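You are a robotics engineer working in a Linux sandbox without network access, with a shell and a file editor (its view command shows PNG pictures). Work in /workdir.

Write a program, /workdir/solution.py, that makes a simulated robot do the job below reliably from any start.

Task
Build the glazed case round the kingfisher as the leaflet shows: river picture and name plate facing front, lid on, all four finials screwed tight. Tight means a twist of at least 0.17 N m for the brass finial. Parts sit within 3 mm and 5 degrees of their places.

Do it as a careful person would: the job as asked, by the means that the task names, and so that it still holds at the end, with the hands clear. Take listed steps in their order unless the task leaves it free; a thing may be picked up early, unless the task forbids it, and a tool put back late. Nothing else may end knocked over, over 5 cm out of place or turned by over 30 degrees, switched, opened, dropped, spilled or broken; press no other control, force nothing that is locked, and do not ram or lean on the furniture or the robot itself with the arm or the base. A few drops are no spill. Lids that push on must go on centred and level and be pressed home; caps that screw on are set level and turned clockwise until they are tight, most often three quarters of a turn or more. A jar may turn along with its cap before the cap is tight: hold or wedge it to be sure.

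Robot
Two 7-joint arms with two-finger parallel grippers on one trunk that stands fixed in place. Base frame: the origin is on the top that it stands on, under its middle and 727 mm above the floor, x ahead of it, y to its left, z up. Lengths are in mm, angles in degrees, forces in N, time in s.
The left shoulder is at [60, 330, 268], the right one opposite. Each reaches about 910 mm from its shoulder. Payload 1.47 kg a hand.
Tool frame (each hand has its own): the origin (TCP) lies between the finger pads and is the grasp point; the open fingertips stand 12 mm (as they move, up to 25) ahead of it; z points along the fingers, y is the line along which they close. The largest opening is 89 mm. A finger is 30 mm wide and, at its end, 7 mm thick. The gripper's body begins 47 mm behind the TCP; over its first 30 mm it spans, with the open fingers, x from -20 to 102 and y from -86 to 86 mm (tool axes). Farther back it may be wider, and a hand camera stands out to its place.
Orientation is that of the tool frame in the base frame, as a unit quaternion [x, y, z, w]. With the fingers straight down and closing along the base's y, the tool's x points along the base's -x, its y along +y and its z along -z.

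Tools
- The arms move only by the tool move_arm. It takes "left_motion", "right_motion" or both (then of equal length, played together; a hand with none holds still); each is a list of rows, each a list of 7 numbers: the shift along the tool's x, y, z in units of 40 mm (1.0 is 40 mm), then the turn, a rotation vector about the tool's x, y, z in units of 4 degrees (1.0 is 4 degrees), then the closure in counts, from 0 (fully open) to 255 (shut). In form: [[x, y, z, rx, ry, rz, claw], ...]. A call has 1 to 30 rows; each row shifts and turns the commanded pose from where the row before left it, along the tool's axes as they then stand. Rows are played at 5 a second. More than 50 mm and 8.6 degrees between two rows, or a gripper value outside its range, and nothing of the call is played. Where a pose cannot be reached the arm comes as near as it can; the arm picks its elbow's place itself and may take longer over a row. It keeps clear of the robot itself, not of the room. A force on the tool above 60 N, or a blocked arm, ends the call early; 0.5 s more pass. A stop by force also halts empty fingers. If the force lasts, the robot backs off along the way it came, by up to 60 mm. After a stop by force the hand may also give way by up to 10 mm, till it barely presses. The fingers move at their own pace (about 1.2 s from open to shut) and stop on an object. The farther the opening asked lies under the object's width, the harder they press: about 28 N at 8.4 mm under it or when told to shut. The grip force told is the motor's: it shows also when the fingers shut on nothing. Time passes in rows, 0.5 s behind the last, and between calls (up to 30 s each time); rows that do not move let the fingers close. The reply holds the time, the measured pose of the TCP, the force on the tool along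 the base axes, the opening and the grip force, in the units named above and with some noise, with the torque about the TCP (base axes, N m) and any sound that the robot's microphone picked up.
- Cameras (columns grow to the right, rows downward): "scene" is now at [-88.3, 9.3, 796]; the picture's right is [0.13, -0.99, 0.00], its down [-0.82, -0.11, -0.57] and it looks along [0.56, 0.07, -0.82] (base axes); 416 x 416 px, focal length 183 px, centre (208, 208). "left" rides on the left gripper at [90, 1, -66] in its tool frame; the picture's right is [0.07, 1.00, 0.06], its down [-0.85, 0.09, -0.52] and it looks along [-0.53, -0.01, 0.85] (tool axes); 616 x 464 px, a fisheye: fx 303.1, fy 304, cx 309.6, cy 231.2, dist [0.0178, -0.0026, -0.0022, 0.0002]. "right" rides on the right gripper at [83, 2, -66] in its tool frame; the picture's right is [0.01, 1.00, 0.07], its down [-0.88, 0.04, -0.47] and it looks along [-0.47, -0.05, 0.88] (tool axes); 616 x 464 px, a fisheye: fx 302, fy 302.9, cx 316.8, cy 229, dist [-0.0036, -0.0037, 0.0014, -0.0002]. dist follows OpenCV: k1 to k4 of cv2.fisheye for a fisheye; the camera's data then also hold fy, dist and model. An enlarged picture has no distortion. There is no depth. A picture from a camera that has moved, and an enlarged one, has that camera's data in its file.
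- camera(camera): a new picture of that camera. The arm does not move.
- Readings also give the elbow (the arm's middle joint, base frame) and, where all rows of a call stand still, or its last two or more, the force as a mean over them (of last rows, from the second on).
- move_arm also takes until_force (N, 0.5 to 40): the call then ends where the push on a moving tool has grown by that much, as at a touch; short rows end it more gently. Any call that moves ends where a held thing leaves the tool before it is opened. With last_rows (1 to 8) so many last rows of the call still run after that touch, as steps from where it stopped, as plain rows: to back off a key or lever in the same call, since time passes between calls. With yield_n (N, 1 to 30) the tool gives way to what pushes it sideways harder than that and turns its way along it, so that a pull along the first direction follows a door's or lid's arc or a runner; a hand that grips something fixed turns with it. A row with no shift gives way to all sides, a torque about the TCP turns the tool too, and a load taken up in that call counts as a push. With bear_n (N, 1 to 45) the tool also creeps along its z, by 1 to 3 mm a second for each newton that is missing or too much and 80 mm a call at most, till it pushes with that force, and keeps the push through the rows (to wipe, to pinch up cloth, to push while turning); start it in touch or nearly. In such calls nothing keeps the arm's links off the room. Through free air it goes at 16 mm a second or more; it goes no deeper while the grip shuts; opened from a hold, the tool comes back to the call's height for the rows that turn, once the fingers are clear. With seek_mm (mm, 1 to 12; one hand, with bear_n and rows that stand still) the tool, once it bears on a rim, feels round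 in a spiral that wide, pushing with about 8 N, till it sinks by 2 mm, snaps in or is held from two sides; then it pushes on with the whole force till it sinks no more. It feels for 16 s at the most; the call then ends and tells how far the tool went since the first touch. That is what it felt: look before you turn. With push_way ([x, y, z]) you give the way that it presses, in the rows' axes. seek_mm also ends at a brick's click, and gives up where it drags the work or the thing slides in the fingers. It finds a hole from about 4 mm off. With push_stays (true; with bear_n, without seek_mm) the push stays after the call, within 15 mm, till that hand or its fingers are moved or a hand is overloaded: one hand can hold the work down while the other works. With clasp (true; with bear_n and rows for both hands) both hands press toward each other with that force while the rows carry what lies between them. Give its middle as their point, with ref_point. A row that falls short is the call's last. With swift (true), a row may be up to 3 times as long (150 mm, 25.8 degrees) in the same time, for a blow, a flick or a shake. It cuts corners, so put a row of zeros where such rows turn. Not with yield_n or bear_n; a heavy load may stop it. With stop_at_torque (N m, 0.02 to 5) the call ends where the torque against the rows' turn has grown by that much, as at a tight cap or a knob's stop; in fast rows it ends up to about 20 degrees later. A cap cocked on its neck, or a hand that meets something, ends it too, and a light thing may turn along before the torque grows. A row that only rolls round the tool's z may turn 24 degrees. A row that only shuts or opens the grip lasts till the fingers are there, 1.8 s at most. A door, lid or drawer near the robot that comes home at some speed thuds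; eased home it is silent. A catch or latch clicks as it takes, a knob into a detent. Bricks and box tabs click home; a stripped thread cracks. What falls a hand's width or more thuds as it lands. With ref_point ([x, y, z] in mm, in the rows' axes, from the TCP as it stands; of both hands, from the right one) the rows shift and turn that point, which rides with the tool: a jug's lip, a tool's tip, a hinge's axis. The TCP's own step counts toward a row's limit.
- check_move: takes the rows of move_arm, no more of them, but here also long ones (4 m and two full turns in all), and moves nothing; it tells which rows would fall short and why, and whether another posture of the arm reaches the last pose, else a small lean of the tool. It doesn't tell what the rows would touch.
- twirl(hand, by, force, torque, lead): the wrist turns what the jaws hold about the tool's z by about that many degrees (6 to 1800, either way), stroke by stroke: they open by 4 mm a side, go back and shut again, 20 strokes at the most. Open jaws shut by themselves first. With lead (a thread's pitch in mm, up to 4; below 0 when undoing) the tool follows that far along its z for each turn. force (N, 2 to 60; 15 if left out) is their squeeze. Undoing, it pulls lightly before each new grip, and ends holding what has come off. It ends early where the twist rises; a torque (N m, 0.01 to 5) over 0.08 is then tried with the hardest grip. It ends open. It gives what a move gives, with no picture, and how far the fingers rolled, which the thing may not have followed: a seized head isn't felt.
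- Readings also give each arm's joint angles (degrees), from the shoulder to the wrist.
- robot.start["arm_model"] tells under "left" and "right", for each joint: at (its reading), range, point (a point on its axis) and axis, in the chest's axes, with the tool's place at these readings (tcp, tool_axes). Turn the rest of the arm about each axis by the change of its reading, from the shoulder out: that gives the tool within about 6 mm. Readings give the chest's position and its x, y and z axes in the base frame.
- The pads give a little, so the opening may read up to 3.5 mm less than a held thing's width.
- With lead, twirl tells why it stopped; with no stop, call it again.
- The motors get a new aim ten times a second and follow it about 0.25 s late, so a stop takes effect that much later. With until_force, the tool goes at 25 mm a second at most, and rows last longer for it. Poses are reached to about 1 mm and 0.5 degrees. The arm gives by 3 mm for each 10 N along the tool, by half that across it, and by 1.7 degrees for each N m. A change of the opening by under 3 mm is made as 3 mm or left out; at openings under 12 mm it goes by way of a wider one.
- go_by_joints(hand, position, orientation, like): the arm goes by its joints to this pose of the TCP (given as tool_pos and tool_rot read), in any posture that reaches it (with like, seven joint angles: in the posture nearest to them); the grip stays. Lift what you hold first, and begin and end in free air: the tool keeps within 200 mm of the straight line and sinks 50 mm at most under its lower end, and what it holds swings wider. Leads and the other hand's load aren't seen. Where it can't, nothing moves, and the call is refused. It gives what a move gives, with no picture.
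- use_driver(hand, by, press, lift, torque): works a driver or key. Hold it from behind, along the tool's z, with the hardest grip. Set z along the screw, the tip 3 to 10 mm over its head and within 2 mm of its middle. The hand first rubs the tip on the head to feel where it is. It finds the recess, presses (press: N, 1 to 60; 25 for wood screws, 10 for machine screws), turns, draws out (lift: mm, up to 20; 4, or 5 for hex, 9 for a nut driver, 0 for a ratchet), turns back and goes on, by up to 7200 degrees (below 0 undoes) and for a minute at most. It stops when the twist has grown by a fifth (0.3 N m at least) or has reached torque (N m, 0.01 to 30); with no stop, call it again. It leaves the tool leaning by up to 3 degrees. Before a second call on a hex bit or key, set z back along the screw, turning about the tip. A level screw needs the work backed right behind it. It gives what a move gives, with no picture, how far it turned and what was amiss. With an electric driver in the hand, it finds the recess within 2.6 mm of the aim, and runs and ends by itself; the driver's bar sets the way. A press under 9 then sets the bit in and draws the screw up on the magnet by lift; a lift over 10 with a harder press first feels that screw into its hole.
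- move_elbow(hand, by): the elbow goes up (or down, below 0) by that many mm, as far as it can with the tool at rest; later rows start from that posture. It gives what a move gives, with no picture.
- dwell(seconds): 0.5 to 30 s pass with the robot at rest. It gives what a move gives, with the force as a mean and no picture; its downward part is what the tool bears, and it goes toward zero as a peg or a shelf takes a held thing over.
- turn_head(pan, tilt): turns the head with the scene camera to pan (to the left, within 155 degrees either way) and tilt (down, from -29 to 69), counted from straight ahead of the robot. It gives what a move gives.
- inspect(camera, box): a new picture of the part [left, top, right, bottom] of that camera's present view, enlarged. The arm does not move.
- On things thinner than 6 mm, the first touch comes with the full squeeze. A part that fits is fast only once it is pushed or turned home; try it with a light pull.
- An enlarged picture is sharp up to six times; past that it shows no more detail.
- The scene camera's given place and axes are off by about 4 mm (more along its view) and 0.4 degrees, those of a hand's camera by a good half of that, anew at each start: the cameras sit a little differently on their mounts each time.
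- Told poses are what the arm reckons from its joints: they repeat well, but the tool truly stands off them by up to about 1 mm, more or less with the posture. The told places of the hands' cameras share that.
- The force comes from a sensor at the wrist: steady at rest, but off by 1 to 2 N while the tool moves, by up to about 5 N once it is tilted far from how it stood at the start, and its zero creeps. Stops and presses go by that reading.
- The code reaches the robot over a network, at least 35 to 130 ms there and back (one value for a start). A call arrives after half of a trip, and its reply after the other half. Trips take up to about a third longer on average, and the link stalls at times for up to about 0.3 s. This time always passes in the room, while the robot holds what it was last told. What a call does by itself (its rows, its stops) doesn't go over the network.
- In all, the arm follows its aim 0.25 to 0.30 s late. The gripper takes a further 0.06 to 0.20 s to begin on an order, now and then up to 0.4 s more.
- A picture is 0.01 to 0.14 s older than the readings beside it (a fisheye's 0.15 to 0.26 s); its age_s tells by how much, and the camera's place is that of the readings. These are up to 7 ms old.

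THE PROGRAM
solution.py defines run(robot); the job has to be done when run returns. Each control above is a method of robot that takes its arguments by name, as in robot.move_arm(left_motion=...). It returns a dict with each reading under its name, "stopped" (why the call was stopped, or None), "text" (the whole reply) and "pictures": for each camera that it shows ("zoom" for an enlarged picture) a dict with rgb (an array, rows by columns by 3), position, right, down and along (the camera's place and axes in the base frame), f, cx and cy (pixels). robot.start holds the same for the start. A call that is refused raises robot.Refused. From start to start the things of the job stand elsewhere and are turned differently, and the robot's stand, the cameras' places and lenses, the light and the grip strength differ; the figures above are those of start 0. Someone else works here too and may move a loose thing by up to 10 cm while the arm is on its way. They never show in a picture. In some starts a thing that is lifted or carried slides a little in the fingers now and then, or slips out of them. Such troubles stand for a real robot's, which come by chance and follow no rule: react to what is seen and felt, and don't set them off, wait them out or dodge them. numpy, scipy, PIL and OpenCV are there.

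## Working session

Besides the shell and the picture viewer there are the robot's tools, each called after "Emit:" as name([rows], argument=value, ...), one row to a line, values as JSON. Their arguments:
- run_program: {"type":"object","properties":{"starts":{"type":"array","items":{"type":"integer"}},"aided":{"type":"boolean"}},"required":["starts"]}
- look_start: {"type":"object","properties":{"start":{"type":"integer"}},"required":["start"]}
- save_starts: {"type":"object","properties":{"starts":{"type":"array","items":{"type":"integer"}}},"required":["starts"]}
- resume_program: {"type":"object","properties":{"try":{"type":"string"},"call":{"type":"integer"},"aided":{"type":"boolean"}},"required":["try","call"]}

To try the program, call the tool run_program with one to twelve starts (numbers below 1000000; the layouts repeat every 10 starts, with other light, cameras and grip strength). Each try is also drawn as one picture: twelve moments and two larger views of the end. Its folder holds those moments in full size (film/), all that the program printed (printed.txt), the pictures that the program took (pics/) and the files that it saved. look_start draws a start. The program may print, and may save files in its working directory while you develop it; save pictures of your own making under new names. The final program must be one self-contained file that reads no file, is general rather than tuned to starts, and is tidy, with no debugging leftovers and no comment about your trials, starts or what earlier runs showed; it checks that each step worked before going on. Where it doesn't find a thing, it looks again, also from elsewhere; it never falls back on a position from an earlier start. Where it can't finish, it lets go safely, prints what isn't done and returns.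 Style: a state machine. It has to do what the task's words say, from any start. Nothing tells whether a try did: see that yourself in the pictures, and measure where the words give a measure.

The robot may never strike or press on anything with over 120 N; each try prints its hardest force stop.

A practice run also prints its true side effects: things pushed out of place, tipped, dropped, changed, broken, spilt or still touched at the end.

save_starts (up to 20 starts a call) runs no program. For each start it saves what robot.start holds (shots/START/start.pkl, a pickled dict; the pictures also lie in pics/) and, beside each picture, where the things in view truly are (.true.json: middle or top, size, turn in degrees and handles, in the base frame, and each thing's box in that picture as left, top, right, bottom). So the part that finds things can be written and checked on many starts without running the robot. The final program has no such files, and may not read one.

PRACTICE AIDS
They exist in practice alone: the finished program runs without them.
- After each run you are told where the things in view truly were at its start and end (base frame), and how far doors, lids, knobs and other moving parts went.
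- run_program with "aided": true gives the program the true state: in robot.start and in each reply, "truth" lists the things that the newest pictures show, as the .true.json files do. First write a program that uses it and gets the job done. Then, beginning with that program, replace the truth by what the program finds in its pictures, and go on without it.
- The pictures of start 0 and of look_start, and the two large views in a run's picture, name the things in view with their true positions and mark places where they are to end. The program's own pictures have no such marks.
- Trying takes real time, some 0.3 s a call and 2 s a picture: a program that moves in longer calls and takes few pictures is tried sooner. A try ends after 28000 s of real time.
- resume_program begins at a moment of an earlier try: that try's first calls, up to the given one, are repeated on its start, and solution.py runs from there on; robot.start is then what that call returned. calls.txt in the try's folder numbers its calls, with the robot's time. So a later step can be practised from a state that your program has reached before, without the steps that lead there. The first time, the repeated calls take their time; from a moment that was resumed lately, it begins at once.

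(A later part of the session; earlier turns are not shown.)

Emit:
run_program(starts=[173,175,176,177,178,179,180,181])

```text
start 173: the program ran to its end; ended at 2203 s after 1192 calls; force stops 0; side effects: none; picture: runs/048_start173/film.png
truly, at the start (base frame, mm): case plinth middle [456.0, 20.0, 88.0], turned 39.0 degrees; grooved pillar middle [342.0, -144.0, 64.0], turned -153.0 degrees; grooved pillar middle [287.0, -189.0, 64.0], turned -102.0 degrees; grooved pillar middle [322.0, -98.0, 64.0], turned -154.0 degrees; grooved pillar middle [275.0, -111.0, 64.0], turned 77.0 degrees; painted backdrop middle [239.0, -32.0, 66.0], turned 39.0 degrees; narrow pane middle [124.0, -126.0, 66.0], turned 39.0 degrees; narrow pane middle [173.0, -186.0, 66.0], turned 39.0 degrees; wide pane middle [164.0, -1.0, 66.0], turned 39.0 degrees; kingfisher middle [630.0, 87.0, 63.0], turned 39.0 degrees; reed tuft middle [701.0, 144.0, 52.0], turned -152.0 degrees; river pebble middle [752.0, 187.0, 18.0], turned 150.0 degrees; kingfisher name plate middle [230.0, -248.0, 18.0], turned -141.0 degrees; case lid middle [572.0, 286.0, 22.0], turned 39.0 degrees; brass finial middle [553.0, 151.0, 12.0], turned 114.0 degrees; brass finial middle [630.0, 176.0, 12.0], turned -147.0 degrees
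truly, at the end (base frame, mm): case plinth middle [455.0, 21.0, 88.0], turned 39.0 degrees; grooved pillar middle [419.0, -63.0, 95.0], turned -142.0 degrees; grooved pillar middle [356.0, 14.0, 95.0], turned -51.0 degrees; grooved pillar middle [545.0, 40.0, 95.0], turned 129.0 degrees; grooved pillar middle [482.0, 117.0, 95.0], turned 132.0 degrees; painted backdrop middle [420.0, 65.0, 97.0], turned 39.0 degrees; narrow pane middle [514.0, 79.0, 97.0], turned -51.0 degrees; narrow pane middle [388.0, -24.0, 97.0], turned -51.0 degrees; wide pane middle [482.0, -11.0, 97.0], turned 39.0 degrees; kingfisher middle [448.0, 26.0, 82.0], turned 39.0 degrees; reed tuft middle [477.0, 75.0, 75.0], turned -63.0 degrees; river pebble middle [426.0, -7.0, 41.0], turned -6.0 degrees; kingfisher name plate middle [497.0, -30.0, 41.0], turned 39.0 degrees; case lid middle [450.0, 27.0, 175.0], turned 39.0 degrees; brass finial middle [545.0, 40.0, 181.0], turned 91.0 degrees; brass finial middle [482.0, 117.0, 181.0], turned -119.0 degrees
lift: the part slipped out of the fingers
The case is built and all four finials are tight.

start 175: the program ran to its end; ended at 2386 s after 1304 calls; force stops 0; side effects: none; picture: runs/048_start175/film.png
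truly, at the start (base frame, mm): case plinth middle [436.0, 48.0, 91.0], turned 46.0 degrees; grooved pillar middle [362.0, -121.0, 67.0], turned -127.0 degrees; grooved pillar middle [306.0, -137.0, 67.0], turned -112.0 degrees; grooved pillar middle [316.0, -80.0, 67.0], turned 62.0 degrees; grooved pillar middle [266.0, -110.0, 67.0], turned -71.0 degrees; painted backdrop middle [233.0, -27.0, 69.0], turned 46.0 degrees; narrow pane middle [133.0, -130.0, 69.0], turned 46.0 degrees; narrow pane middle [186.0, -182.0, 69.0], turned 46.0 degrees; wide pane middle [157.0, -5.0, 69.0], turned 46.0 degrees; kingfisher middle [597.0, 131.0, 66.0], turned 46.0 degrees; reed tuft middle [658.0, 195.0, 56.0], turned -90.0 degrees; river pebble middle [704.0, 242.0, 23.0], turned 55.0 degrees; kingfisher name plate middle [248.0, -235.0, 23.0], turned -134.0 degrees; case lid middle [519.0, 318.0, 27.0], turned 46.0 degrees; brass finial middle [544.0, 177.0, 17.0], turned -32.0 degrees; brass finial middle [563.0, 209.0, 17.0], turned 5.0 degrees
truly, at the end (base frame, mm): case plinth middle [435.0, 48.0, 91.0], turned 46.0 degrees; grooved pillar middle [340.0, 30.0, 98.0], turned -45.0 degrees; grooved pillar middle [520.0, 77.0, 98.0], turned -45.0 degrees; grooved pillar middle [450.0, 144.0, 98.0], turned 46.0 degrees; grooved pillar middle [409.0, -36.0, 98.0], turned -45.0 degrees; painted backdrop middle [396.0, 87.0, 100.0], turned 46.0 degrees; narrow pane middle [485.0, 111.0, 100.0], turned -44.0 degrees; narrow pane middle [374.0, -4.0, 100.0], turned -44.0 degrees; wide pane middle [465.0, 20.0, 100.0], turned 46.0 degrees; kingfisher middle [428.0, 52.0, 85.0], turned 45.0 degrees; reed tuft middle [450.0, 103.0, 78.0], turned 79.0 degrees; river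 pebble middle [410.0, 18.0, 46.0], turned 9.0 degrees; kingfisher name plate middle [482.0, 4.0, 45.0], turned -134.0 degrees; case lid middle [430.0, 53.0, 175.0], turned 46.0 degrees; brass finial middle [340.0, 30.0, 181.0], turned -111.0 degrees; brass finial middle [410.0, -37.0, 181.0], turned -73.0 degrees
lift: stopped in row 1 (right hand): the held thing left the tool; the commanded pose is now the measured one
insert: the finial does not find its way in
The case is built and all four finials are tight.

start 176: the program ran to its end; ended at 2074 s after 1044 calls; force stops 0; side effects: none; picture: runs/048_start176/film.png
truly, at the start (base frame, mm): case plinth middle [442.0, -10.0, 89.0], turned 39.0 degrees; grooved pillar middle [346.0, -169.0, 65.0], turned -145.0 degrees; grooved pillar middle [285.0, -215.0, 65.0], turned 55.0 degrees; grooved pillar middle [300.0, -129.0, 65.0], turned -116.0 degrees; grooved pillar middle [255.0, -148.0, 65.0], turned -37.0 degrees; painted backdrop middle [232.0, -61.0, 67.0], turned 39.0 degrees; narrow pane middle [120.0, -152.0, 67.0], turned 39.0 degrees; narrow pane middle [167.0, -210.0, 67.0], turned 39.0 degrees; wide pane middle [159.0, -30.0, 67.0], turned 39.0 degrees; kingfisher middle [612.0, 55.0, 64.0], turned 39.0 degrees; reed tuft middle [680.0, 110.0, 54.0], turned 41.0 degrees; river pebble middle [731.0, 152.0, 21.0], turned 66.0 degrees; kingfisher name plate middle [223.0, -270.0, 20.0], turned -141.0 degrees; case lid middle [555.0, 249.0, 25.0], turned 39.0 degrees; brass finial middle [564.0, 86.0, 15.0], turned 76.0 degrees; brass finial middle [612.0, 120.0, 15.0], turned -55.0 degrees
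truly, at the end (base frame, mm): case plinth middle [440.0, -7.0, 89.0], turned 40.0 degrees; grooved pillar middle [406.0, -89.0, 96.0], turned -50.0 degrees; grooved pillar middle [344.0, -15.0, 96.0], turned 40.0 degrees; grooved pillar middle [528.0, 12.0, 96.0], turned -48.0 degrees; grooved pillar middle [466.0, 86.0, 96.0], turned -48.0 degrees; painted backdrop middle [406.0, 35.0, 98.0], turned 40.0 degrees; narrow pane middle [497.0, 49.0, 98.0], turned -51.0 degrees; narrow pane middle [375.0, -51.0, 98.0], turned 129.0 degrees; wide pane middle [467.0, -39.0, 98.0], turned 39.0 degrees; kingfisher middle [434.0, -3.0, 82.0], turned 39.0 degrees; reed tuft middle [461.0, 46.0, 76.0], turned 153.0 degrees; river pebble middle [413.0, -35.0, 43.0], turned -9.0 degrees; kingfisher name plate middle [481.0, -56.0, 43.0], turned 39.0 degrees; case lid middle [436.0, -2.0, 173.0], turned 40.0 degrees; brass finial middle [344.0, -14.0, 179.0], turned 45.0 degrees; brass finial middle [405.0, -89.0, 179.0], turned -32.0 degrees
The case is built and all four finials are tight.

start 177: the program ran to its end; ended at 2061 s after 1057 calls; force stops 0; side effects: none; picture: runs/048_start177/film.png
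truly, at the start (base frame, mm): case plinth middle [445.0, 30.0, 90.0], turned 44.0 degrees; grooved pillar middle [356.0, -125.0, 67.0], turned -136.0 degrees; grooved pillar middle [331.0, -162.0, 67.0], turned 99.0 degrees; grooved pillar middle [310.0, -99.0, 67.0], turned -125.0 degrees; grooved pillar middle [271.0, -124.0, 67.0], turned 16.0 degrees; painted backdrop middle [241.0, -40.0, 68.0], turned 44.0 degrees; narrow pane middle [138.0, -140.0, 68.0], turned 44.0 degrees; narrow pane middle [189.0, -193.0, 68.0], turned 44.0 degrees; wide pane middle [165.0, -16.0, 68.0], turned 44.0 degrees; kingfisher middle [608.0, 108.0, 65.0], turned 44.0 degrees; reed tuft middle [671.0, 170.0, 55.0], turned 32.0 degrees; river pebble middle [718.0, 215.0, 23.0], turned 31.0 degrees; kingfisher name plate middle [250.0, -248.0, 22.0], turned -136.0 degrees; case lid middle [535.0, 296.0, 26.0], turned 44.0 degrees; brass finial middle [559.0, 162.0, 17.0], turned 159.0 degrees; brass finial middle [602.0, 188.0, 17.0], turned -10.0 degrees
truly, at the end (base frame, mm): case plinth middle [445.0, 31.0, 90.0], turned 44.0 degrees; grooved pillar middle [417.0, -53.0, 97.0], turned -136.0 degrees; grooved pillar middle [350.0, 15.0, 97.0], turned 134.0 degrees; grooved pillar middle [530.0, 57.0, 97.0], turned -45.0 degrees; grooved pillar middle [462.0, 125.0, 97.0], turned 42.0 degrees; painted backdrop middle [406.0, 71.0, 99.0], turned 45.0 degrees; narrow pane middle [495.0, 92.0, 99.0], turned -45.0 degrees; narrow pane middle [383.0, -19.0, 99.0], turned -45.0 degrees; wide pane middle [473.0, 3.0, 99.0], turned 45.0 degrees; kingfisher middle [438.0, 34.0, 84.0], turned 46.0 degrees; reed tuft middle [461.0, 85.0, 77.0], turned -168.0 degrees; river pebble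 middle [419.0, 0.0, 45.0], turned -134.0 degrees; kingfisher name plate middle [490.0, -15.0, 44.0], turned 44.0 degrees; case lid middle [440.0, 35.0, 175.0], turned 44.0 degrees; brass finial middle [462.0, 126.0, 180.0], turned 142.0 degrees; brass finial middle [529.0, 57.0, 180.0], turned 8.0 degrees
The case is built and all four finials are tight.

start 178: the program ran to its end; ended at 2074 s after 3088 calls; force stops 0; side effects: none; picture: runs/048_start178/film.png
truly, at the start (base frame, mm): case plinth middle [466.0, 7.0, 87.0], turned 48.0 degrees; grooved pillar middle [386.0, -151.0, 64.0], turned -132.0 degrees; grooved pillar middle [335.0, -218.0, 64.0], turned -47.0 degrees; grooved pillar middle [342.0, -111.0, 64.0], turned -132.0 degrees; grooved pillar middle [301.0, -179.0, 64.0], turned -87.0 degrees; painted backdrop middle [266.0, -73.0, 66.0], turned 48.0 degrees; narrow pane middle [169.0, -178.0, 66.0], turned 48.0 degrees; narrow pane middle [224.0, -228.0, 66.0], turned 48.0 degrees; wide pane middle [190.0, -53.0, 66.0], turned 48.0 degrees; kingfisher middle [623.0, 95.0, 63.0], turned 42.0 degrees; reed tuft middle [683.0, 159.0, 53.0], turned 3.0 degrees; river pebble middle [726.0, 207.0, 20.0], turned -99.0 degrees; kingfisher name plate middle [287.0, -280.0, 20.0], turned -132.0 degrees; case lid middle [540.0, 277.0, 24.0], turned 48.0 degrees; brass finial middle [569.0, 120.0, 14.0], turned 23.0 degrees; brass finial middle [601.0, 190.0, 14.0], turned -118.0 degrees
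truly, at the end (base frame, mm): case plinth middle [466.0, 7.0, 87.0], turned 48.0 degrees; grooved pillar middle [478.0, 102.0, 94.0], turned -42.0 degrees; grooved pillar middle [549.0, 38.0, 94.0], turned 47.0 degrees; grooved pillar middle [325.0, -40.0, 64.0], turned -130.0 degrees; grooved pillar middle [443.0, -79.0, 94.0], turned -42.0 degrees; painted backdrop middle [265.0, -72.0, 66.0], turned 48.0 degrees; narrow pane middle [169.0, -178.0, 66.0], turned 48.0 degrees; narrow pane middle [223.0, -228.0, 66.0], turned 48.0 degrees; wide pane middle [190.0, -53.0, 66.0], turned 48.0 degrees; kingfisher middle [459.0, 10.0, 81.0], turned 48.0 degrees; reed tuft middle [479.0, 63.0, 75.0], turned 124.0 degrees; river pebble middle [442.0, -24.0, 42.0], turned 104.0 degrees; kingfisher name plate middle [513.0, -36.0, 42.0], turned 48.0 degrees; case lid middle [540.0, 277.0, 24.0], turned 48.0 degrees; brass finial middle [569.0, 120.0, 14.0], turned 23.0 degrees; brass finial middle [601.0, 190.0, 14.0], turned -118.0 degrees
lift: the part slipped out of the fingers
choose: no pillar is to be seen
choose: no pillar is to be seen
choose: no pillar is to be seen
choose: no pillar is to be seen
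choose: no pillar is to be seen
choose: no pillar is to be seen
choose: no pillar is to be seen
choose: no pillar is to be seen
choose: no pillar is to be seen
Not done: pillar x 1, backdrop x 1, wide pane x 1, narrow pane x 2, lid x 1, finial x 4

start 179: the program ran to its end; ended at 2580 s after 2104 calls; force stops 0; side effects: none; picture: runs/048_start179/film.png
truly, at the start (base frame, mm): case plinth middle [538.0, 124.0, 87.0], turned 76.0 degrees; grooved pillar middle [540.0, -74.0, 63.0], turned -115.0 degrees; grooved pillar middle [527.0, -143.0, 63.0], turned -13.0 degrees; grooved pillar middle [498.0, -53.0, 63.0], turned -87.0 degrees; grooved pillar middle [471.0, -99.0, 63.0], turned -39.0 degrees; painted backdrop middle [324.0, -63.0, 65.0], turned 76.0 degrees; narrow pane middle [366.0, -184.0, 65.0], turned 76.0 degrees; narrow pane middle [438.0, -202.0, 65.0], turned 76.0 degrees; wide pane middle [400.0, -44.0, 65.0], turned 76.0 degrees; kingfisher middle [635.0, 277.0, 62.0], turned 76.0 degrees; reed tuft middle [656.0, 363.0, 51.0], turned 155.0 degrees; river pebble middle [671.0, 426.0, 19.0], turned -143.0 degrees; kingfisher name plate middle [519.0, -216.0, 18.0], turned -104.0 degrees; case lid middle [473.0, 398.0, 22.0], turned 76.0 degrees; brass finial middle [578.0, 266.0, 13.0], turned -52.0 degrees; brass finial middle [573.0, 337.0, 13.0], turned 76.0 degrees
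truly, at the end (base frame, mm): case plinth middle [518.0, 119.0, 87.0], turned 68.0 degrees; grooved pillar middle [586.0, 177.0, 93.0], turned -110.0 degrees; grooved pillar middle [437.0, 65.0, 93.0], turned 67.0 degrees; grooved pillar middle [527.0, 30.0, 93.0], turned -22.0 degrees; grooved pillar middle [496.0, 213.0, 93.0], turned 69.0 degrees; painted backdrop middle [467.0, 140.0, 95.0], turned 68.0 degrees; narrow pane middle [541.0, 195.0, 95.0], turned 158.0 degrees; narrow pane middle [482.0, 48.0, 95.0], turned -22.0 degrees; wide pane middle [556.0, 103.0, 95.0], turned 68.0 degrees; kingfisher middle [511.0, 119.0, 80.0], turned 70.0 degrees; reed tuft middle [511.0, 175.0, 74.0], turned -33.0 degrees; river pebble middle [507.0, 81.0, 41.0], turned 163.0 degrees; kingfisher name plate middle [578.0, 95.0, 40.0], turned 68.0 degrees; case lid middle [512.0, 121.0, 171.0], turned 69.0 degrees; brass finial middle [577.0, 266.0, 13.0], turned -53.0 degrees; brass finial middle [527.0, 30.0, 177.0], turned 43.0 degrees
screw: the case is not where it stood
survey: the case is not where it stood
survey: the case is not where it stood
survey: the case is not where it stood
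survey: the case is not where it stood
survey: the case is not where it stood
survey: the case is not where it stood
survey: the case is not where it stood
survey: the case is not where it stood
Not done: finial x 2

start 180: the program ran to its end; ended at 1996 s after 1005 calls; force stops 0; side effects: none; picture: runs/048_start180/film.png
truly, at the start (base frame, mm): case plinth middle [525.0, 31.0, 88.0], turned 58.0 degrees; grooved pillar middle [460.0, -137.0, 64.0], turned -18.0 degrees; grooved pillar middle [451.0, -173.0, 64.0], turned 106.0 degrees; grooved pillar middle [407.0, -124.0, 64.0], turned 135.0 degrees; grooved pillar middle [390.0, -159.0, 64.0], turned -119.0 degrees; painted backdrop middle [261.0, -78.0, 66.0], turned 58.0 degrees; narrow pane middle [263.0, -206.0, 66.0], turned 58.0 degrees; narrow pane middle [326.0, -246.0, 66.0], turned 58.0 degrees; wide pane middle [340.0, -84.0, 66.0], turned 58.0 degrees; kingfisher middle [666.0, 146.0, 63.0], turned 58.0 degrees; reed tuft middle [713.0, 221.0, 53.0], turned 19.0 degrees; river pebble middle [748.0, 276.0, 20.0], turned -65.0 degrees; kingfisher name plate middle [398.0, -286.0, 19.0], turned -122.0 degrees; case lid middle [551.0, 313.0, 24.0], turned 58.0 degrees; brass finial middle [596.0, 193.0, 14.0], turned 88.0 degrees; brass finial middle [631.0, 232.0, 14.0], turned -64.0 degrees
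truly, at the end (base frame, mm): case plinth middle [523.0, 32.0, 88.0], turned 57.0 degrees; grooved pillar middle [515.0, -57.0, 95.0], turned -34.0 degrees; grooved pillar middle [433.0, -5.0, 95.0], turned 149.0 degrees; grooved pillar middle [601.0, 76.0, 95.0], turned 148.0 degrees; grooved pillar middle [519.0, 129.0, 95.0], turned -123.0 degrees; painted backdrop middle [476.0, 62.0, 97.0], turned 57.0 degrees; narrow pane middle [560.0, 102.0, 97.0], turned 147.0 degrees; narrow pane middle [474.0, -30.0, 97.0], turned -33.0 degrees; wide pane middle [558.0, 9.0, 97.0], turned 57.0 degrees; kingfisher middle [516.0, 33.0, 82.0], turned 57.0 degrees; reed tuft middle [527.0, 88.0, 75.0], turned 136.0 degrees; river pebble middle [505.0, -4.0, 42.0], turned -136.0 degrees; kingfisher name plate middle [578.0, -4.0, 42.0], turned 57.0 degrees; case lid middle [518.0, 35.0, 173.0], turned 57.0 degrees; brass finial middle [515.0, -57.0, 178.0], turned -21.0 degrees; brass finial middle [601.0, 76.0, 178.0], turned -173.0 degrees
The case is built and all four finials are tight.

start 181: the program ran to its end; ended at 651 s after 681 calls; force stops 0; side effects: none; picture: runs/048_start181/film.png
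truly, at the start (base frame, mm): case plinth middle [451.0, -5.0, 92.0], turned 37.0 degrees; grooved pillar middle [331.0, -140.0, 67.0], turned 130.0 degrees; grooved pillar middle [302.0, -178.0, 67.0], turned -144.0 degrees; grooved pillar middle [291.0, -109.0, 67.0], turned 124.0 degrees; grooved pillar middle [248.0, -163.0, 67.0], turned -15.0 degrees; painted backdrop middle [159.0, -13.0, 69.0], turned 37.0 degrees; narrow pane middle [114.0, -137.0, 69.0], turned 37.0 degrees; narrow pane middle [160.0, -198.0, 69.0], turned 37.0 degrees; wide pane middle [232.0, -48.0, 69.0], turned 37.0 degrees; kingfisher middle [629.0, 54.0, 66.0], turned 37.0 degrees; reed tuft middle [701.0, 109.0, 56.0], turned -52.0 degrees; river pebble middle [755.0, 149.0, 22.0], turned -162.0 degrees; kingfisher name plate middle [214.0, -263.0, 21.0], turned -145.0 degrees; case lid middle [579.0, 256.0, 26.0], turned 37.0 degrees; brass finial middle [584.0, 98.0, 16.0], turned -129.0 degrees; brass finial middle [611.0, 125.0, 16.0], turned -34.0 degrees
truly, at the end (base frame, mm): case plinth middle [451.0, -5.0, 92.0], turned 37.0 degrees; grooved pillar middle [331.0, -140.0, 67.0], turned 130.0 degrees; grooved pillar middle [302.0, -178.0, 67.0], turned -144.0 degrees; grooved pillar middle [291.0, -109.0, 67.0], turned 124.0 degrees; grooved pillar middle [248.0, -163.0, 67.0], turned -15.0 degrees; painted backdrop middle [158.0, -12.0, 69.0], turned 37.0 degrees; narrow pane middle [113.0, -136.0, 69.0], turned 37.0 degrees; narrow pane middle [159.0, -197.0, 69.0], turned 37.0 degrees; wide pane middle [232.0, -47.0, 69.0], turned 37.0 degrees; kingfisher middle [629.0, 54.0, 66.0], turned 37.0 degrees; reed tuft middle [701.0, 109.0, 56.0], turned -52.0 degrees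; river pebble middle [371.0, 71.0, 15.0], turned 177.0 degrees; kingfisher name plate middle [491.0, -57.0, 44.0], turned 37.0 degrees; case lid middle [579.0, 256.0, 26.0], turned 37.0 degrees; brass finial middle [584.0, 98.0, 16.0], turned -129.0 degrees; brass finial middle [611.0, 125.0, 16.0], turned -34.0 degrees
carry: the part slipped out of the fingers
pick: the fingers missed the pebble
align: the pebble cannot be made out in the hand
insert: the pebble does not find its way in
align: the pebble cannot be made out in the hand
align: the pebble cannot be made out in the hand
align: the pebble cannot be made out in the hand
align: the pebble cannot be made out in the hand
insert: the pebble does not find its way in
Not done: pebble x 1, reed tuft x 1, kingfisher x 1, pillar x 4, backdrop x 1, wide pane x 1, narrow pane x 2, lid x 1, finial x 4
```

View /workdir/runs/048_start175/film.png

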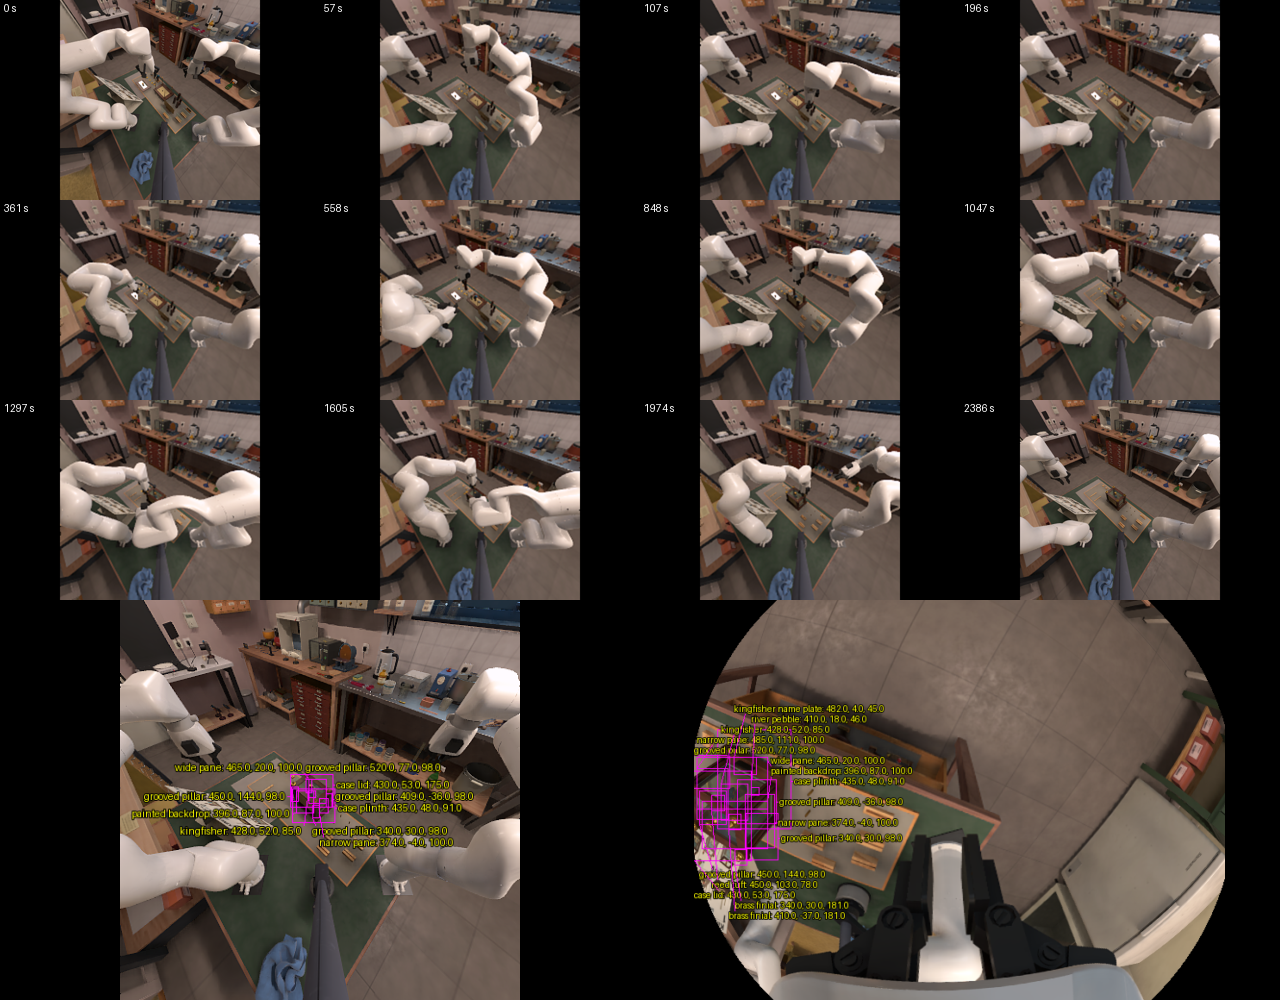

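```bash
cd /workdir; ls runs/048_start175 runs/048_start175/film; ls runs/048_start175/pics | wc -l; ls runs/048_start175/pics | head -8; sed -n 1,5p runs/048_start175/calls.txt | cut -c1-250; ls dev; cat dev/ed.py; sed -n '/def insert/,/def finish/p' src/g_job.py
```

```text
runs/048_start175:
calls.txt
film
film.png
pics
printed.txt
solution.py

runs/048_start175/film:
00_0s.png
01_57s.png
02_107s.png
03_196s.png
04_361s.png
05_558s.png
06_848s.png
07_1047s.png
08_1297s.png
09_1605s.png
10_1974s.png
11_2386s.png
832
000_left.json
000_left.png
000_right.json
000_right.png
000_scene.json
000_scene.png
006_zoom.json
006_zoom.png
1 3.7 s go_by_joints
2 4.7 s move_arm
3 8.2 s go_by_joints
4 9.4 s turn_head
5 9.4 s inspect
arm.py
base.py
cal0.py
cal10.pkl
cal11.pkl
cal7.pkl
cases.py
data.py
e1.py
e2.py
e3.py
e4.py
e5.py
e6.py
e7.py
easel_corners.py
easel_look.py
easel_test.py
ed.py
find_test.py
finial_fit.py
gauge_stats.py
hook.py
ins_stats.py
joints_test.py
joints_test2.py
kin.py
leaflets.pkl
lib.py
m1.py
m2.py
m3.py
m4.py
m5.py
m6.py
m7.py
m8.py
meas.py
mem.py
moves.py
np_eval.py
pinch_test.py
plan_short.py
plan_test.py
plane_stats.py
plate_test.py
plate_test2.py
rank.py
rec.py
rescue_test.py
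seated_test.py
shapes.py
sheet_test.py
sum.py
t.py
t2.py
tune.py
tune_bird.py
unused.py
x_data.py
x_drop.py
x_hand.py
x_resume.py
import glob
def sub(old,new,n=1):
    hits=[f for f in sorted(glob.glob('/workdir/src/*.py'))+['/workdir/dev/hook.py'] if old in open(f).read()]
    assert len(hits)==1,(hits,old)
    s=open(hits[0]).read(); assert s.count(old)==n,(s.count(old),old)
    open(hits[0],'w').write(s.replace(old,new))
def method(name,new,indent=4):
    """replace a def (to the next line of the same or lower indent)"""
    import re
    pat=re.compile(r'^%sdef %s\(.*?\n(?=\n+ {0,%d}\S|\n*\Z)'%(' '*indent,name,indent),re.S|re.M)
    hits=[f for f in sorted(glob.glob('/workdir/src/*.py')) if pat.search(open(f).read())]
    assert len(hits)==1,(hits,name)
    s=open(hits[0]).read(); assert len(pat.findall(s))==1,name
    open(hits[0],'w').write(pat.sub(lambda m:new.lstrip('\n'),s))
    def insert(self):
        """Lower the part by touch; where it meets a rim, try again a little to the side."""
        arm, kind = self.plan.arm, self.plan.part.kind
        for probe in self.PROBES:
            side = arm.aim[:3, :2] @ probe * (1, 1, 0)
            above = shifted(self.seated_tool(kind.entry + 4), side)
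            arm.glide(above)
            arm.trim(above)
            inside = max(kind.entry - 14, kind.thread - 3)
            arm.glide(at_height(arm.aim, self.seated_tool(inside)[2, 3]), speed=12, touch=4)
            if self.height() < kind.entry - min(0.45 * (kind.entry - kind.thread), 7):
                return self.screw if kind.thread else self.press
            arm.rise(above[2, 3])
        raise Setback(f"the {kind.name} does not find its way in")

    def press(self):
        """Push the part home; if the hand stops short, see whether the part has slid ahead of it."""
        arm, kind = self.plan.arm, self.plan.part.kind
        for force in (6, 14):
            if self.height() > 0.8:
                arm.glide(at_height(arm.aim, self.seated_tool(-3)[2, 3]), touch=force)
            if self.height() < 1.5:
                return self.release
            self.feel_part()
            self.gauge(self.look_on(), 1.0)
        if self.height() > 2:
            raise Setback(f"the {kind.name} sticks {self.height():.0f} mm over its seat")
        return self.release

    def screw(self):
        """Turn the finial till it is tight; if it jams while it is still high, turn it back and begin anew."""
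        plan, arm = self.plan, self.plan.arm
        grasp, plan.width = plan.part.kind.grasps[0]
        upright = pose(yaw=heading_of(plan.grasp[:, 1]) + 90) @ grasp
        if length(turn_between(plan.grasp, upright)) > 1.5 or length((plan.grasp - upright)[:3, 3]) > 1.5:
            height, plan.grasp = self.height(), upright
            arm.grip(plan.opening)
            arm.glide(self.seated_tool(height), speed=30)
            arm.trim(self.seated_tool(height))
        for _ in range(self.STROKES):
            if arm.twirl(1, plan.opening):
                if self.height() > 2:
                    plan.part.place = arm.tool @ inverse(plan.grasp)
                    self.gauge(self.look_on(), 1.0)
                if self.height() < 2:
                    return self.release
                for _ in range(3):
                    arm.twirl(-1, plan.opening)
            elif arm.width < plan.width - 4:
                raise Setback("the finial has come off its rod")
        raise Setback("the finial does not get tight")

    def release(self):
        """Let go and draw the hand straight up."""
        plan = self.plan
        plan.arm.grip(plan.opening)
        plan.part.place = self.bench.case @ plan.seat
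        plan.arm.glide(shifted(plan.arm.aim, 20 * UP), speed=50)
        plan.arm.rise(self.bench.floor + TRANSIT)
        return self.verify

    def verify(self):
        """See that the part sits where it belongs; if the case has been jolted, look everything over again."""
        plan, bench = self.plan, self.bench
        part, kind = plan.part, plan.part.kind
        views = self.look_on()
        near, far = (refine(views, kind.shape, bench.case @ plan.seat, np.multiply(reach / 10, (3, 3, 6, 2, 2, 4)),
                            reach, bench.solids(part), kind.slack) for reach in (1.9, 5))
        part.place, support = far if far[1] > near[1] + 0.08 else near
        if support < 0.8 * FOUND or not bench.sits(part, plan.seat):
            raise Setback(f"the {kind.name} does not sit in its place")
        part.seat = plan.seat
        return self.wake if bench.jolted else self.choose

    def finish(self):
```

```bash
cd /workdir && cat runs/048_start175/pics/006_zoom.json; echo; awk '{print $1,$2,$4}' runs/048_start175/calls.txt | awk '{if($3==p){n++}else{if(p)printf "%s:%s(%s)x%d ",s,substr(p,1,4),t,n; s=$1;t=$2;p=$3;n=1}}END{print ""}' | cut -c1-5000; cat dev/rec.py | head -80
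```

```text
{"position": [-87.2, 0.0, 796.5], "right": [0.0007, -1.0, 0.0], "down": [-0.8196, -0.0005, -0.5729], "along": [0.5729, 0.0004, -0.8196], "f": 454.3, "cx": 208.0, "cy": 208.0, "age_s": 0.037}
1:go_b(3.7)x1 2:move(4.7)x1 3:go_b(8.2)x1 4:turn(9.4)x1 5:insp(9.4)x1 6:go_b(11.8)x1 7:dwel(12.9)x1 8:insp(13.0)x1 9:go_b(15.0)x1 10:dwel(16.2)x1 11:insp(16.3)x1 12:go_b(17.5)x1 13:dwel(18.6)x1 14:insp(18.7)x1 15:go_b(20.7)x1 16:dwel(21.9)x1 17:insp(21.9)x1 18:go_b(23.5)x1 19:dwel(24.6)x1 20:insp(24.7)x1 21:go_b(27.1)x1 22:dwel(28.3)x1 23:insp(28.3)x1 24:go_b(30.1)x1 25:dwel(31.2)x1 26:insp(31.3)x1 27:go_b(35.4)x2 29:dwel(45.7)x1 30:insp(45.8)x1 31:go_b(47.6)x1 32:dwel(48.8)x1 33:insp(48.9)x1 34:go_b(51.2)x1 35:dwel(52.4)x1 36:insp(52.5)x1 37:go_b(54.0)x1 38:dwel(55.1)x1 39:insp(55.2)x1 40:go_b(56.9)x1 41:dwel(58.1)x1 42:insp(58.2)x1 43:go_b(60.8)x1 44:dwel(62.0)x1 45:insp(62.0)x1 46:go_b(64.3)x1 47:dwel(65.4)x1 48:insp(65.5)x1 49:go_b(68.9)x2 51:dwel(77.8)x1 52:insp(77.9)x10 62:go_b(82.0)x1 63:dwel(83.2)x1 64:insp(83.2)x10 74:go_b(87.1)x1 75:dwel(88.2)x1 76:insp(88.3)x10 86:go_b(92.2)x1 87:dwel(93.4)x1 88:insp(93.5)x10 98:go_b(98.7)x2 100:dwel(102.9)x1 101:insp(102.9)x10 111:go_b(107.0)x1 112:dwel(108.2)x1 113:insp(108.2)x10 123:go_b(112.5)x1 124:dwel(113.6)x1 125:insp(113.7)x10 135:go_b(118.0)x1 136:dwel(119.2)x1 137:insp(119.3)x10 147:go_b(124.4)x1 148:move(145.4)x1 149:go_b(146.9)x1 150:dwel(148.1)x1 151:insp(148.2)x1 152:move(150.5)x1 153:dwel(151.6)x1 154:insp(151.7)x1 155:move(152.6)x14 169:go_b(170.6)x2 171:dwel(174.5)x1 172:insp(174.6)x10 182:go_b(178.9)x1 183:dwel(180.0)x1 184:insp(180.1)x10 194:go_b(183.9)x1 195:dwel(185.1)x1 196:insp(185.1)x10 206:go_b(189.3)x1 207:dwel(190.5)x1 208:insp(190.6)x10 218:go_b(196.2)x2 220:dwel(200.1)x1 221:insp(200.1)x10 231:go_b(204.2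)x1 232:dwel(205.4)x1 233:insp(205.4)x10 243:go_b(209.2)x1 244:dwel(210.4)x1 245:insp(210.4)x10 255:go_b(214.7)x1 256:dwel(215.9)x1 257:insp(215.9)x10 267:go_b(221.0)x2 269:dwel(225.8)x1 270:insp(225.8)x10 280:go_b(230.2)x1 281:dwel(231.4)x1 282:insp(231.5)x10 292:go_b(236.0)x1 293:dwel(237.2)x1 294:insp(237.2)x10 304:go_b(241.4)x1 305:dwel(242.6)x1 306:insp(242.6)x10 316:go_b(247.9)x1 317:move(279.7)x1 318:go_b(281.4)x1 319:dwel(282.6)x1 320:insp(282.6)x1 321:move(284.9)x1 322:dwel(286.1)x1 323:insp(286.1)x1 324:move(287.0)x9 333:go_b(308.7)x2 335:dwel(311.9)x1 336:insp(312.0)x1 337:dwel(313.1)x1 338:insp(313.2)x2 340:move(315.9)x1 341:dwel(317.0)x1 342:insp(317.1)x3 345:move(319.0)x6 351:dwel(327.6)x1 352:insp(327.7)x3 355:go_b(337.5)x1 356:move(339.1)x1 357:go_b(342.9)x1 358:dwel(344.0)x1 359:insp(344.1)x1 360:move(346.3)x1 361:dwel(347.5)x1 362:insp(347.6)x1 363:move(348.4)x9 372:go_b(374.7)x3 375:dwel(379.6)x1 376:insp(379.6)x1 377:dwel(380.8)x1 378:insp(380.9)x2 380:move(383.6)x1 381:dwel(384.7)x1 382:insp(384.8)x3 385:move(386.6)x6 391:dwel(395.0)x1 392:insp(395.1)x3 395:go_b(403.5)x2 397:move(406.1)x1 398:go_b(410.2)x1 399:dwel(411.4)x1 400:insp(411.4)x1 401:move(413.3)x1 402:dwel(414.5)x1 403:insp(414.5)x1 404:move(415.4)x8 412:go_b(437.3)x3 415:dwel(443.0)x1 416:insp(443.1)x1 417:dwel(444.3)x1 418:insp(444.3)x2 420:move(446.7)x1 421:dwel(447.9)x1 422:insp(448.0)x3 425:move(449.8)x6 431:dwel(458.0)x1 432:insp(458.1)x3 435:go_b(461.7)x1 436:move(462.9)x1 437:go_b(466.6)x1 438:dwel(467.7)x1 439:insp(467.8)x1 440:move(469.4)x1 441:dwel(470.6)x1 442:insp(470.7)x1 443:move(471.5)x9 452:go_b(498.0)x3 455:dwel(503.1)x1 456:insp(503.1)x1 457:dwel(504.3)x1 458:insp(504.4)x2 460:move(507.0)x1 461:dwel(508.1)x1 462:insp(508.2)x3 465:move(510.1)x6 471:dwel(518.8)x1 472:insp(518.9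)x3 475:go_b(523.5)x1 476:move(525.0)x1 477:go_b(527.5)x1 478:dwel(528.7)x1 479:insp(528.7)x1 480:move(530.4)x1 481:dwel(531.6)x1 482:insp(531.6)x1 483:move(532.5)x9 492:go_b(552.8)x3 495:dwel(559.2)x1 496:insp(559.3)x1 497:dwel(560.5)x1 498:insp(560.5)x2 500:move(562.2)x1 501:dwel(563.4)x1 502:insp(563.5)x3 505:move(565.6)x7 512:dwel(580.1)x1 513:insp(580.2)x3 516:go_b(583.9)x3 519:dwel(588.9)x1 520:insp(589.0)x1 521:move(590.7)x1 522:dwel(591.9)x1 523:insp(592.0)x1 524:move(593.1)x9 533:go_b(616.1)x2 535:dwel(619.6)x1 536:insp(619.6)x1 537:dwel(620.8)x1 538:insp(620.9)x2 540:move(622.5)x1 541:dwel(623.7)x1 542:insp(623.8)x3 545:move(626.0)x11 556:dwel(643.3)x1 557:insp(643.4)x3 560:go_b(646.7)x2 562:dwel(650.1)x1 563:insp(650.1)x1 564:move(651.8)x1 565:dwel(653.0)x1 566:insp(653.0)x1 567:move(653.9)x12 579:go_b(674.4)x2 581:dwel(678.2)x1 582:insp(678.2)x1 583:dwel(679.4)x1 584:insp(679.5)x2 586:move(681.1)x1 587:dwel(682.3)x1 588:insp(682.4)x3 591:move(684.5)x11 602:dwel(701.7)x1 603:insp(701.8)x3 606:go_b(705.1)x2 608:dwel(708.6)x1 609:insp(708.7)x1 610:move(710.4)x1 611:dwel(711.5)x1 612:insp(711.6)x1 613:move(712.5)x9 622:go_b(731.2)x2 624:dwel(735.1)x1 625:insp(735.2)x1 626:dwel(736.4)x1 627:insp(736.4)x2 629:move(738.1)x1 630:dwel(739.2)x1 631:insp(739.3)x3 634:move(741.4)x7 641:dwel(755.3)x1 642:insp(755.4)x3 645:go_b(759.0)x1 646:move(760.2)x1 647:go_b(761.4)x1 648:dwel(762.6)x1 649:insp(762.7)x1 650:move(764.3)x1 651:dwel(765.5)x1 652:insp(765.6)x1 653:move(766.4)x5 658:go_b(775.1)x2 660:dwel(779.0)x1 661:insp(779.1)x1 662:dwel(780.2)x1 663:insp(780.3)x
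exec(open('dev/lib.py').read())
import re
class Rec:
    def __init__(self,name):
        self.dir=glob.glob(f'runs/{name}*')[0]; self.__dict__.update(pickle.load(open(glob.glob(f'runs/{name}*/rec.pkl')[0],'rb')))
        self.K={k.name:k for k in part_kinds(self.scale or .95)}; self.plinth=plinth_shape(self.scale or .95)
    def shape(self,n): return hand_shape(n) if not isinstance(n,str) else MAST if n=='mast' else LEAFLET if n=='leaflet' else Shape([np.r_[box(240,100,-8,0,(200,335)),box(240,15,0,260,(200,440))]],clear=True) if n=='easel' else self.plinth if n=='plinth' else self.K[n[6:]].stand if n.startswith('stand') else self.K[n].shape
    def scr(self,S): return [(self.shape(n),P) for n,P in S]
    def view(self,i,camera=None):
        r=self.views[i]; v=View(dict(r,rgb=cv2.imdecode(r['jpg'],1)[...,::-1]),r['camera'],self.scr(r['screens']),r['grey'],r['source']); v.id=i
        if camera is not None: v.move(camera@inverse(v.camera))
        return v
    def args(self,i):
        f=self.fits[i]; return dict(views=[self.view(*a) for a in f['views']],shape=self.shape(f['name']),place=f['place'],spread=f['spread'],reach=f['reach'],screens=self.scr(f['screens']),slack=f['slack'],pivot=f['pivot'])
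    def ov(self,i,crop=True,size=450,Q=None):
        a=self.args(i); return [overlay(v,[(a['shape'],self.fits[i]['Q'] if Q is None else Q)],a['screens'],crop,size) for v in a['views']]
    def job(self,k):
        S=self.snaps[k]; J=Job(type('R',(),dict(start=self.start))); B=J.bench=Bench(S['case'],S['scale']); B.kinds=list(self.K.values()); B.plinth=self.plinth; B.trays=S['trays']
        B.parts=[Part(self.K[n],P,s) for n,P,s in S['parts']]; B.stands=self.scr(S['stands'])
        for a,x in zip(J.arms,S['arms']): a.bias,a.correction,a.grey,a.aim,a.opening=x
        if S['plan']: side,i,*m=S["plan"]; J.plan=Plan(J.arms[side=="right"],B.parts[i],*m)
        return J
NAMES={'kingfisher name plate':'name plate','river pebble':'pebble','reed tuft':'reed tuft','kingfisher':'kingfisher','grooved pillar':'pillar','painted backdrop':'backdrop','wide pane':'wide pane','narrow pane':'narrow pane','case lid':'lid','brass finial':'finial'}
def runs(*pats): return [os.path.basename(os.path.dirname(f)) for p in pats for f in sorted(glob.glob(f'runs/{p}*/rec.pkl'))]
def bench_of(R):
    t=[t for c,t in R.truth if t['name']=='case plinth'][0]
    m=re.search(r'scale \S+ \[(.*?)\]',open(R.dir+'/log.txt').read())
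    return Bench(pose([float(x) for x in m[1].split()],t['yaw']),R.scale)
def things(R,ids):
    T={(t['name'],tuple(t['centre'])):t for i in ids for t in R.views[i]['truth'] or []}; out=[]
    for t in T.values():
        if t['name'] in NAMES and all(length(np.subtract(t['centre'],u['centre']))>6 for u in out): out.append(dict(t,kind=NAMES[t['name']]))
    return out
def ids_of(R,state): return [i for i,v in enumerate(R.views) if v['state']==state]
```

```bash
cd /workdir && cat dev/lib.py; ls runs/048_start175/pics/*.png | sed -n 1,400p | xargs -n1 basename | tr '\n' ' ' | cut -c1-3000
```

```text
import sys,pickle,glob,time,os
import numpy as np, cv2
from PIL import Image
np.set_printoptions(precision=2,suppress=True,linewidth=170)
for f in sorted(glob.glob('/workdir/src/[a-y]_*.py')): exec(compile(open(f).read(),f,'exec'))
def overlay(v,items,screens=(),crop=None,size=500):
    im=np.clip(v.image/WHITE*255,0,255).astype(np.uint8); P=[]
    for shape,place in items:
        t=Track(v,shape,place,1.5,screens)
        if len(t.points): P.append((t.pixels,t.normals,(t.weights*np.exp(-.5*(t.offsets/np.hypot(.2,.6/t.zoom)[:,None])**2)).max(1)))
    o=np.zeros(2);w=N=len(im)
    if crop and P:
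        A=np.vstack([p[0] for p in P]); w=int(min(N,(A.max(0)-A.min(0)).max()*1.15+20)); o=np.clip((A.max(0)+A.min(0))/2-w/2,0,N-w).astype(int)
    o=o.astype(int);k=size/w; im=cv2.resize(im[o[1]:o[1]+w,o[0]:o[0]+w],(size,size),interpolation=cv2.INTER_CUBIC if k>1 else cv2.INTER_AREA)
    for px,n,g in P:
        for p,q in zip(px,g): cv2.circle(im,tuple(int(round(c*16)) for c in (p-o+.5)*k-.5),12,(0,255,0) if q>.3 else (255,0,255),-1,cv2.LINE_AA,4)
    return im
def show(ims,cols,f='pics/m.png'):
    h=max(i.shape[0] for i in ims);w=max(i.shape[1] for i in ims); M=np.zeros((h*((len(ims)+cols-1)//cols),w*cols,3),np.uint8)
    for k,i in enumerate(ims): M[k//cols*h:k//cols*h+i.shape[0],k%cols*w:k%cols*w+i.shape[1]]=i
    Image.fromarray(M).save(f)
CAL=pickle.load(open('/workdir/dev/cal7.pkl','rb'))
def old(f,h,cal=True):
    """exploration picture as a View in design units, plinth frame, z=0 on the tray"""
    p,_,l=pickle.load(open(f,'rb')); x=CAL[h]
    T=np.eye(4);T[:3,:3]=Rotation.from_quat(l[h+'_tool_rot']).as_matrix();T[:3,3]=l[h+'_tool_pos']
    C=np.eye(4);C[:3,:3]=np.c_[p['right'],p['down'],p['along']];C[:3,3]=p['position']
    if not cal: return View(p,C)
    C[:3,:3]=Rotation.from_rotvec(T[:3,:3]@np.radians(x[3:6])).as_matrix()@C[:3,:3]; C[:3,3]+=T[:3,:3]@x[:3]
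    K=inverse(pose(x[6:9],x[9])); C=K@C;T=K@T
    for M in(C,T): M[:3,3]=M[:3,3]/.928+UP*38
    return View(p,C)
000_left.png 000_right.png 000_scene.png 006_zoom.png 009_zoom.png 013_zoom.png 016_zoom.png 020_zoom.png 023_zoom.png 027_zoom.png 030_zoom.png 036_zoom.png 039_zoom.png 043_zoom.png 046_zoom.png 050_zoom.png 054_zoom.png 057_zoom.png 063_zoom.png 064_zoom.png 065_zoom.png 066_zoom.png 067_zoom.png 068_zoom.png 069_zoom.png 070_zoom.png 071_zoom.png 072_zoom.png 076_zoom.png 077_zoom.png 078_zoom.png 079_zoom.png 080_zoom.png 081_zoom.png 082_zoom.png 083_zoom.png 084_zoom.png 085_zoom.png 089_zoom.png 090_zoom.png 091_zoom.png 092_zoom.png 093_zoom.png 094_zoom.png 095_zoom.png 096_zoom.png 097_zoom.png 098_zoom.png 1002_zoom.png 1005_zoom.png 1019_zoom.png 1021_zoom.png 1022_zoom.png 1025_zoom.png 1026_zoom.png 1027_zoom.png 102_zoom.png 103_zoom.png 104_zoom.png 105_zoom.png 106_zoom.png 107_zoom.png 108_zoom.png 1095_zoom.png 1096_zoom.png 1097_zoom.png 109_zoom.png 1103_zoom.png 1106_zoom.png 110_zoom.png 1119_zoom.png 111_zoom.png 1121_zoom.png 1122_zoom.png 1125_zoom.png 1126_zoom.png 1127_zoom.png 116_zoom.png 117_zoom.png 118_zoom.png 119_zoom.png 1204_zoom.png 1206_zoom.png 1207_zoom.png 120_zoom.png 1210_zoom.png 1211_zoom.png 1212_zoom.png 121_zoom.png 122_zoom.png 123_zoom.png 124_zoom.png 125_zoom.png 1271_zoom.png 1272_zoom.png 1273_zoom.png 1279_zoom.png 1282_zoom.png 1295_zoom.png 1297_zoom.png 1298_zoom.png 129_zoom.png 1301_zoom.png 1302_zoom.png 1303_zoom.png 130_zoom.png 131_zoom.png 132_zoom.png 133_zoom.png 134_zoom.png 1359_zoom.png 135_zoom.png 1360_zoom.png 1361_zoom.png 1366_zoom.png 1367_zoom.png 1368_zoom.png 136_zoom.png 137_zoom.png 138_zoom.png 142_zoom.png 143_zoom.png 144_zoom.png 145_zoom.png 146_zoom.png 147_zoom.png 148_zoom.png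 149_zoom.png 150_zoom.png 151_zoom.png 154_zoom.png 155_zoom.png 156_zoom.png 157_zoom.png 158_zoom.png 160_zoom.png 161_zoom.png 162_zoom.png 163_zoom.png 164_zoom.png 170_zoom.png 173_zoom.png 194_zoom.png 195_zoom.png 196_zoom.png 197_zoom.png 198_zoom.png 199_zoom.png 200_zoom.png 201_zoom.png 202_zoom.png 203_zoom.png 206_zoom.png 207_zoom.png 208_zoom.png 209_zoom.png 210_zoom.png 211_zoom.png 212_zoom.png 213_zoom.png 214_zoom.png 215_zoom.png 219_zoom.png 220_zoom.png 221_zoom.png 222_zoom.png 223_zoom.png 224_zoom.png 225_zoom.png 226_zoom.png 227_zoom.png 228_zoom.png 231_zoom.png 232_zoom.png 233_zoom.png 234_zoom.png 235_zoom.png 236_zoom.png 237_zoom.png 238_zoom.png 239_zoom.png 240_zoom.png 245_zoom.png 246_zoom.png 247_zoom.png 248_zoom.png 249_zoom.png 250_zoom.png 251_zoom.png 252_zoom.png 253_zoom.png 254_zoom.png 257_zoom.png 258_zoom.png 259_zoom.png 260_zoom.png 261_zoom.png 262_zoom.png 263_zoom.png 264_zoom.png 265_zoom.png 266_zoom.png 270_zoom.png 271_zoom.png 272_zoom.png 273_zoom.png 274_zoom.png 275_zoom.png 276_zoom.png 277_zoom.png 278_zoom.png 279_zoom.png 282_zoom.png 283_zoom.png 284_zoom.png 285_zoom.png 286_zoom.png 287_zoom.png 288_zoom.png 289_zoom.png 290_zoom.png 291_zoom.png 296_zoom.png 297_zoom.png 298_zoom.png 299_zoom.png 300_zoom.png 301_z
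```

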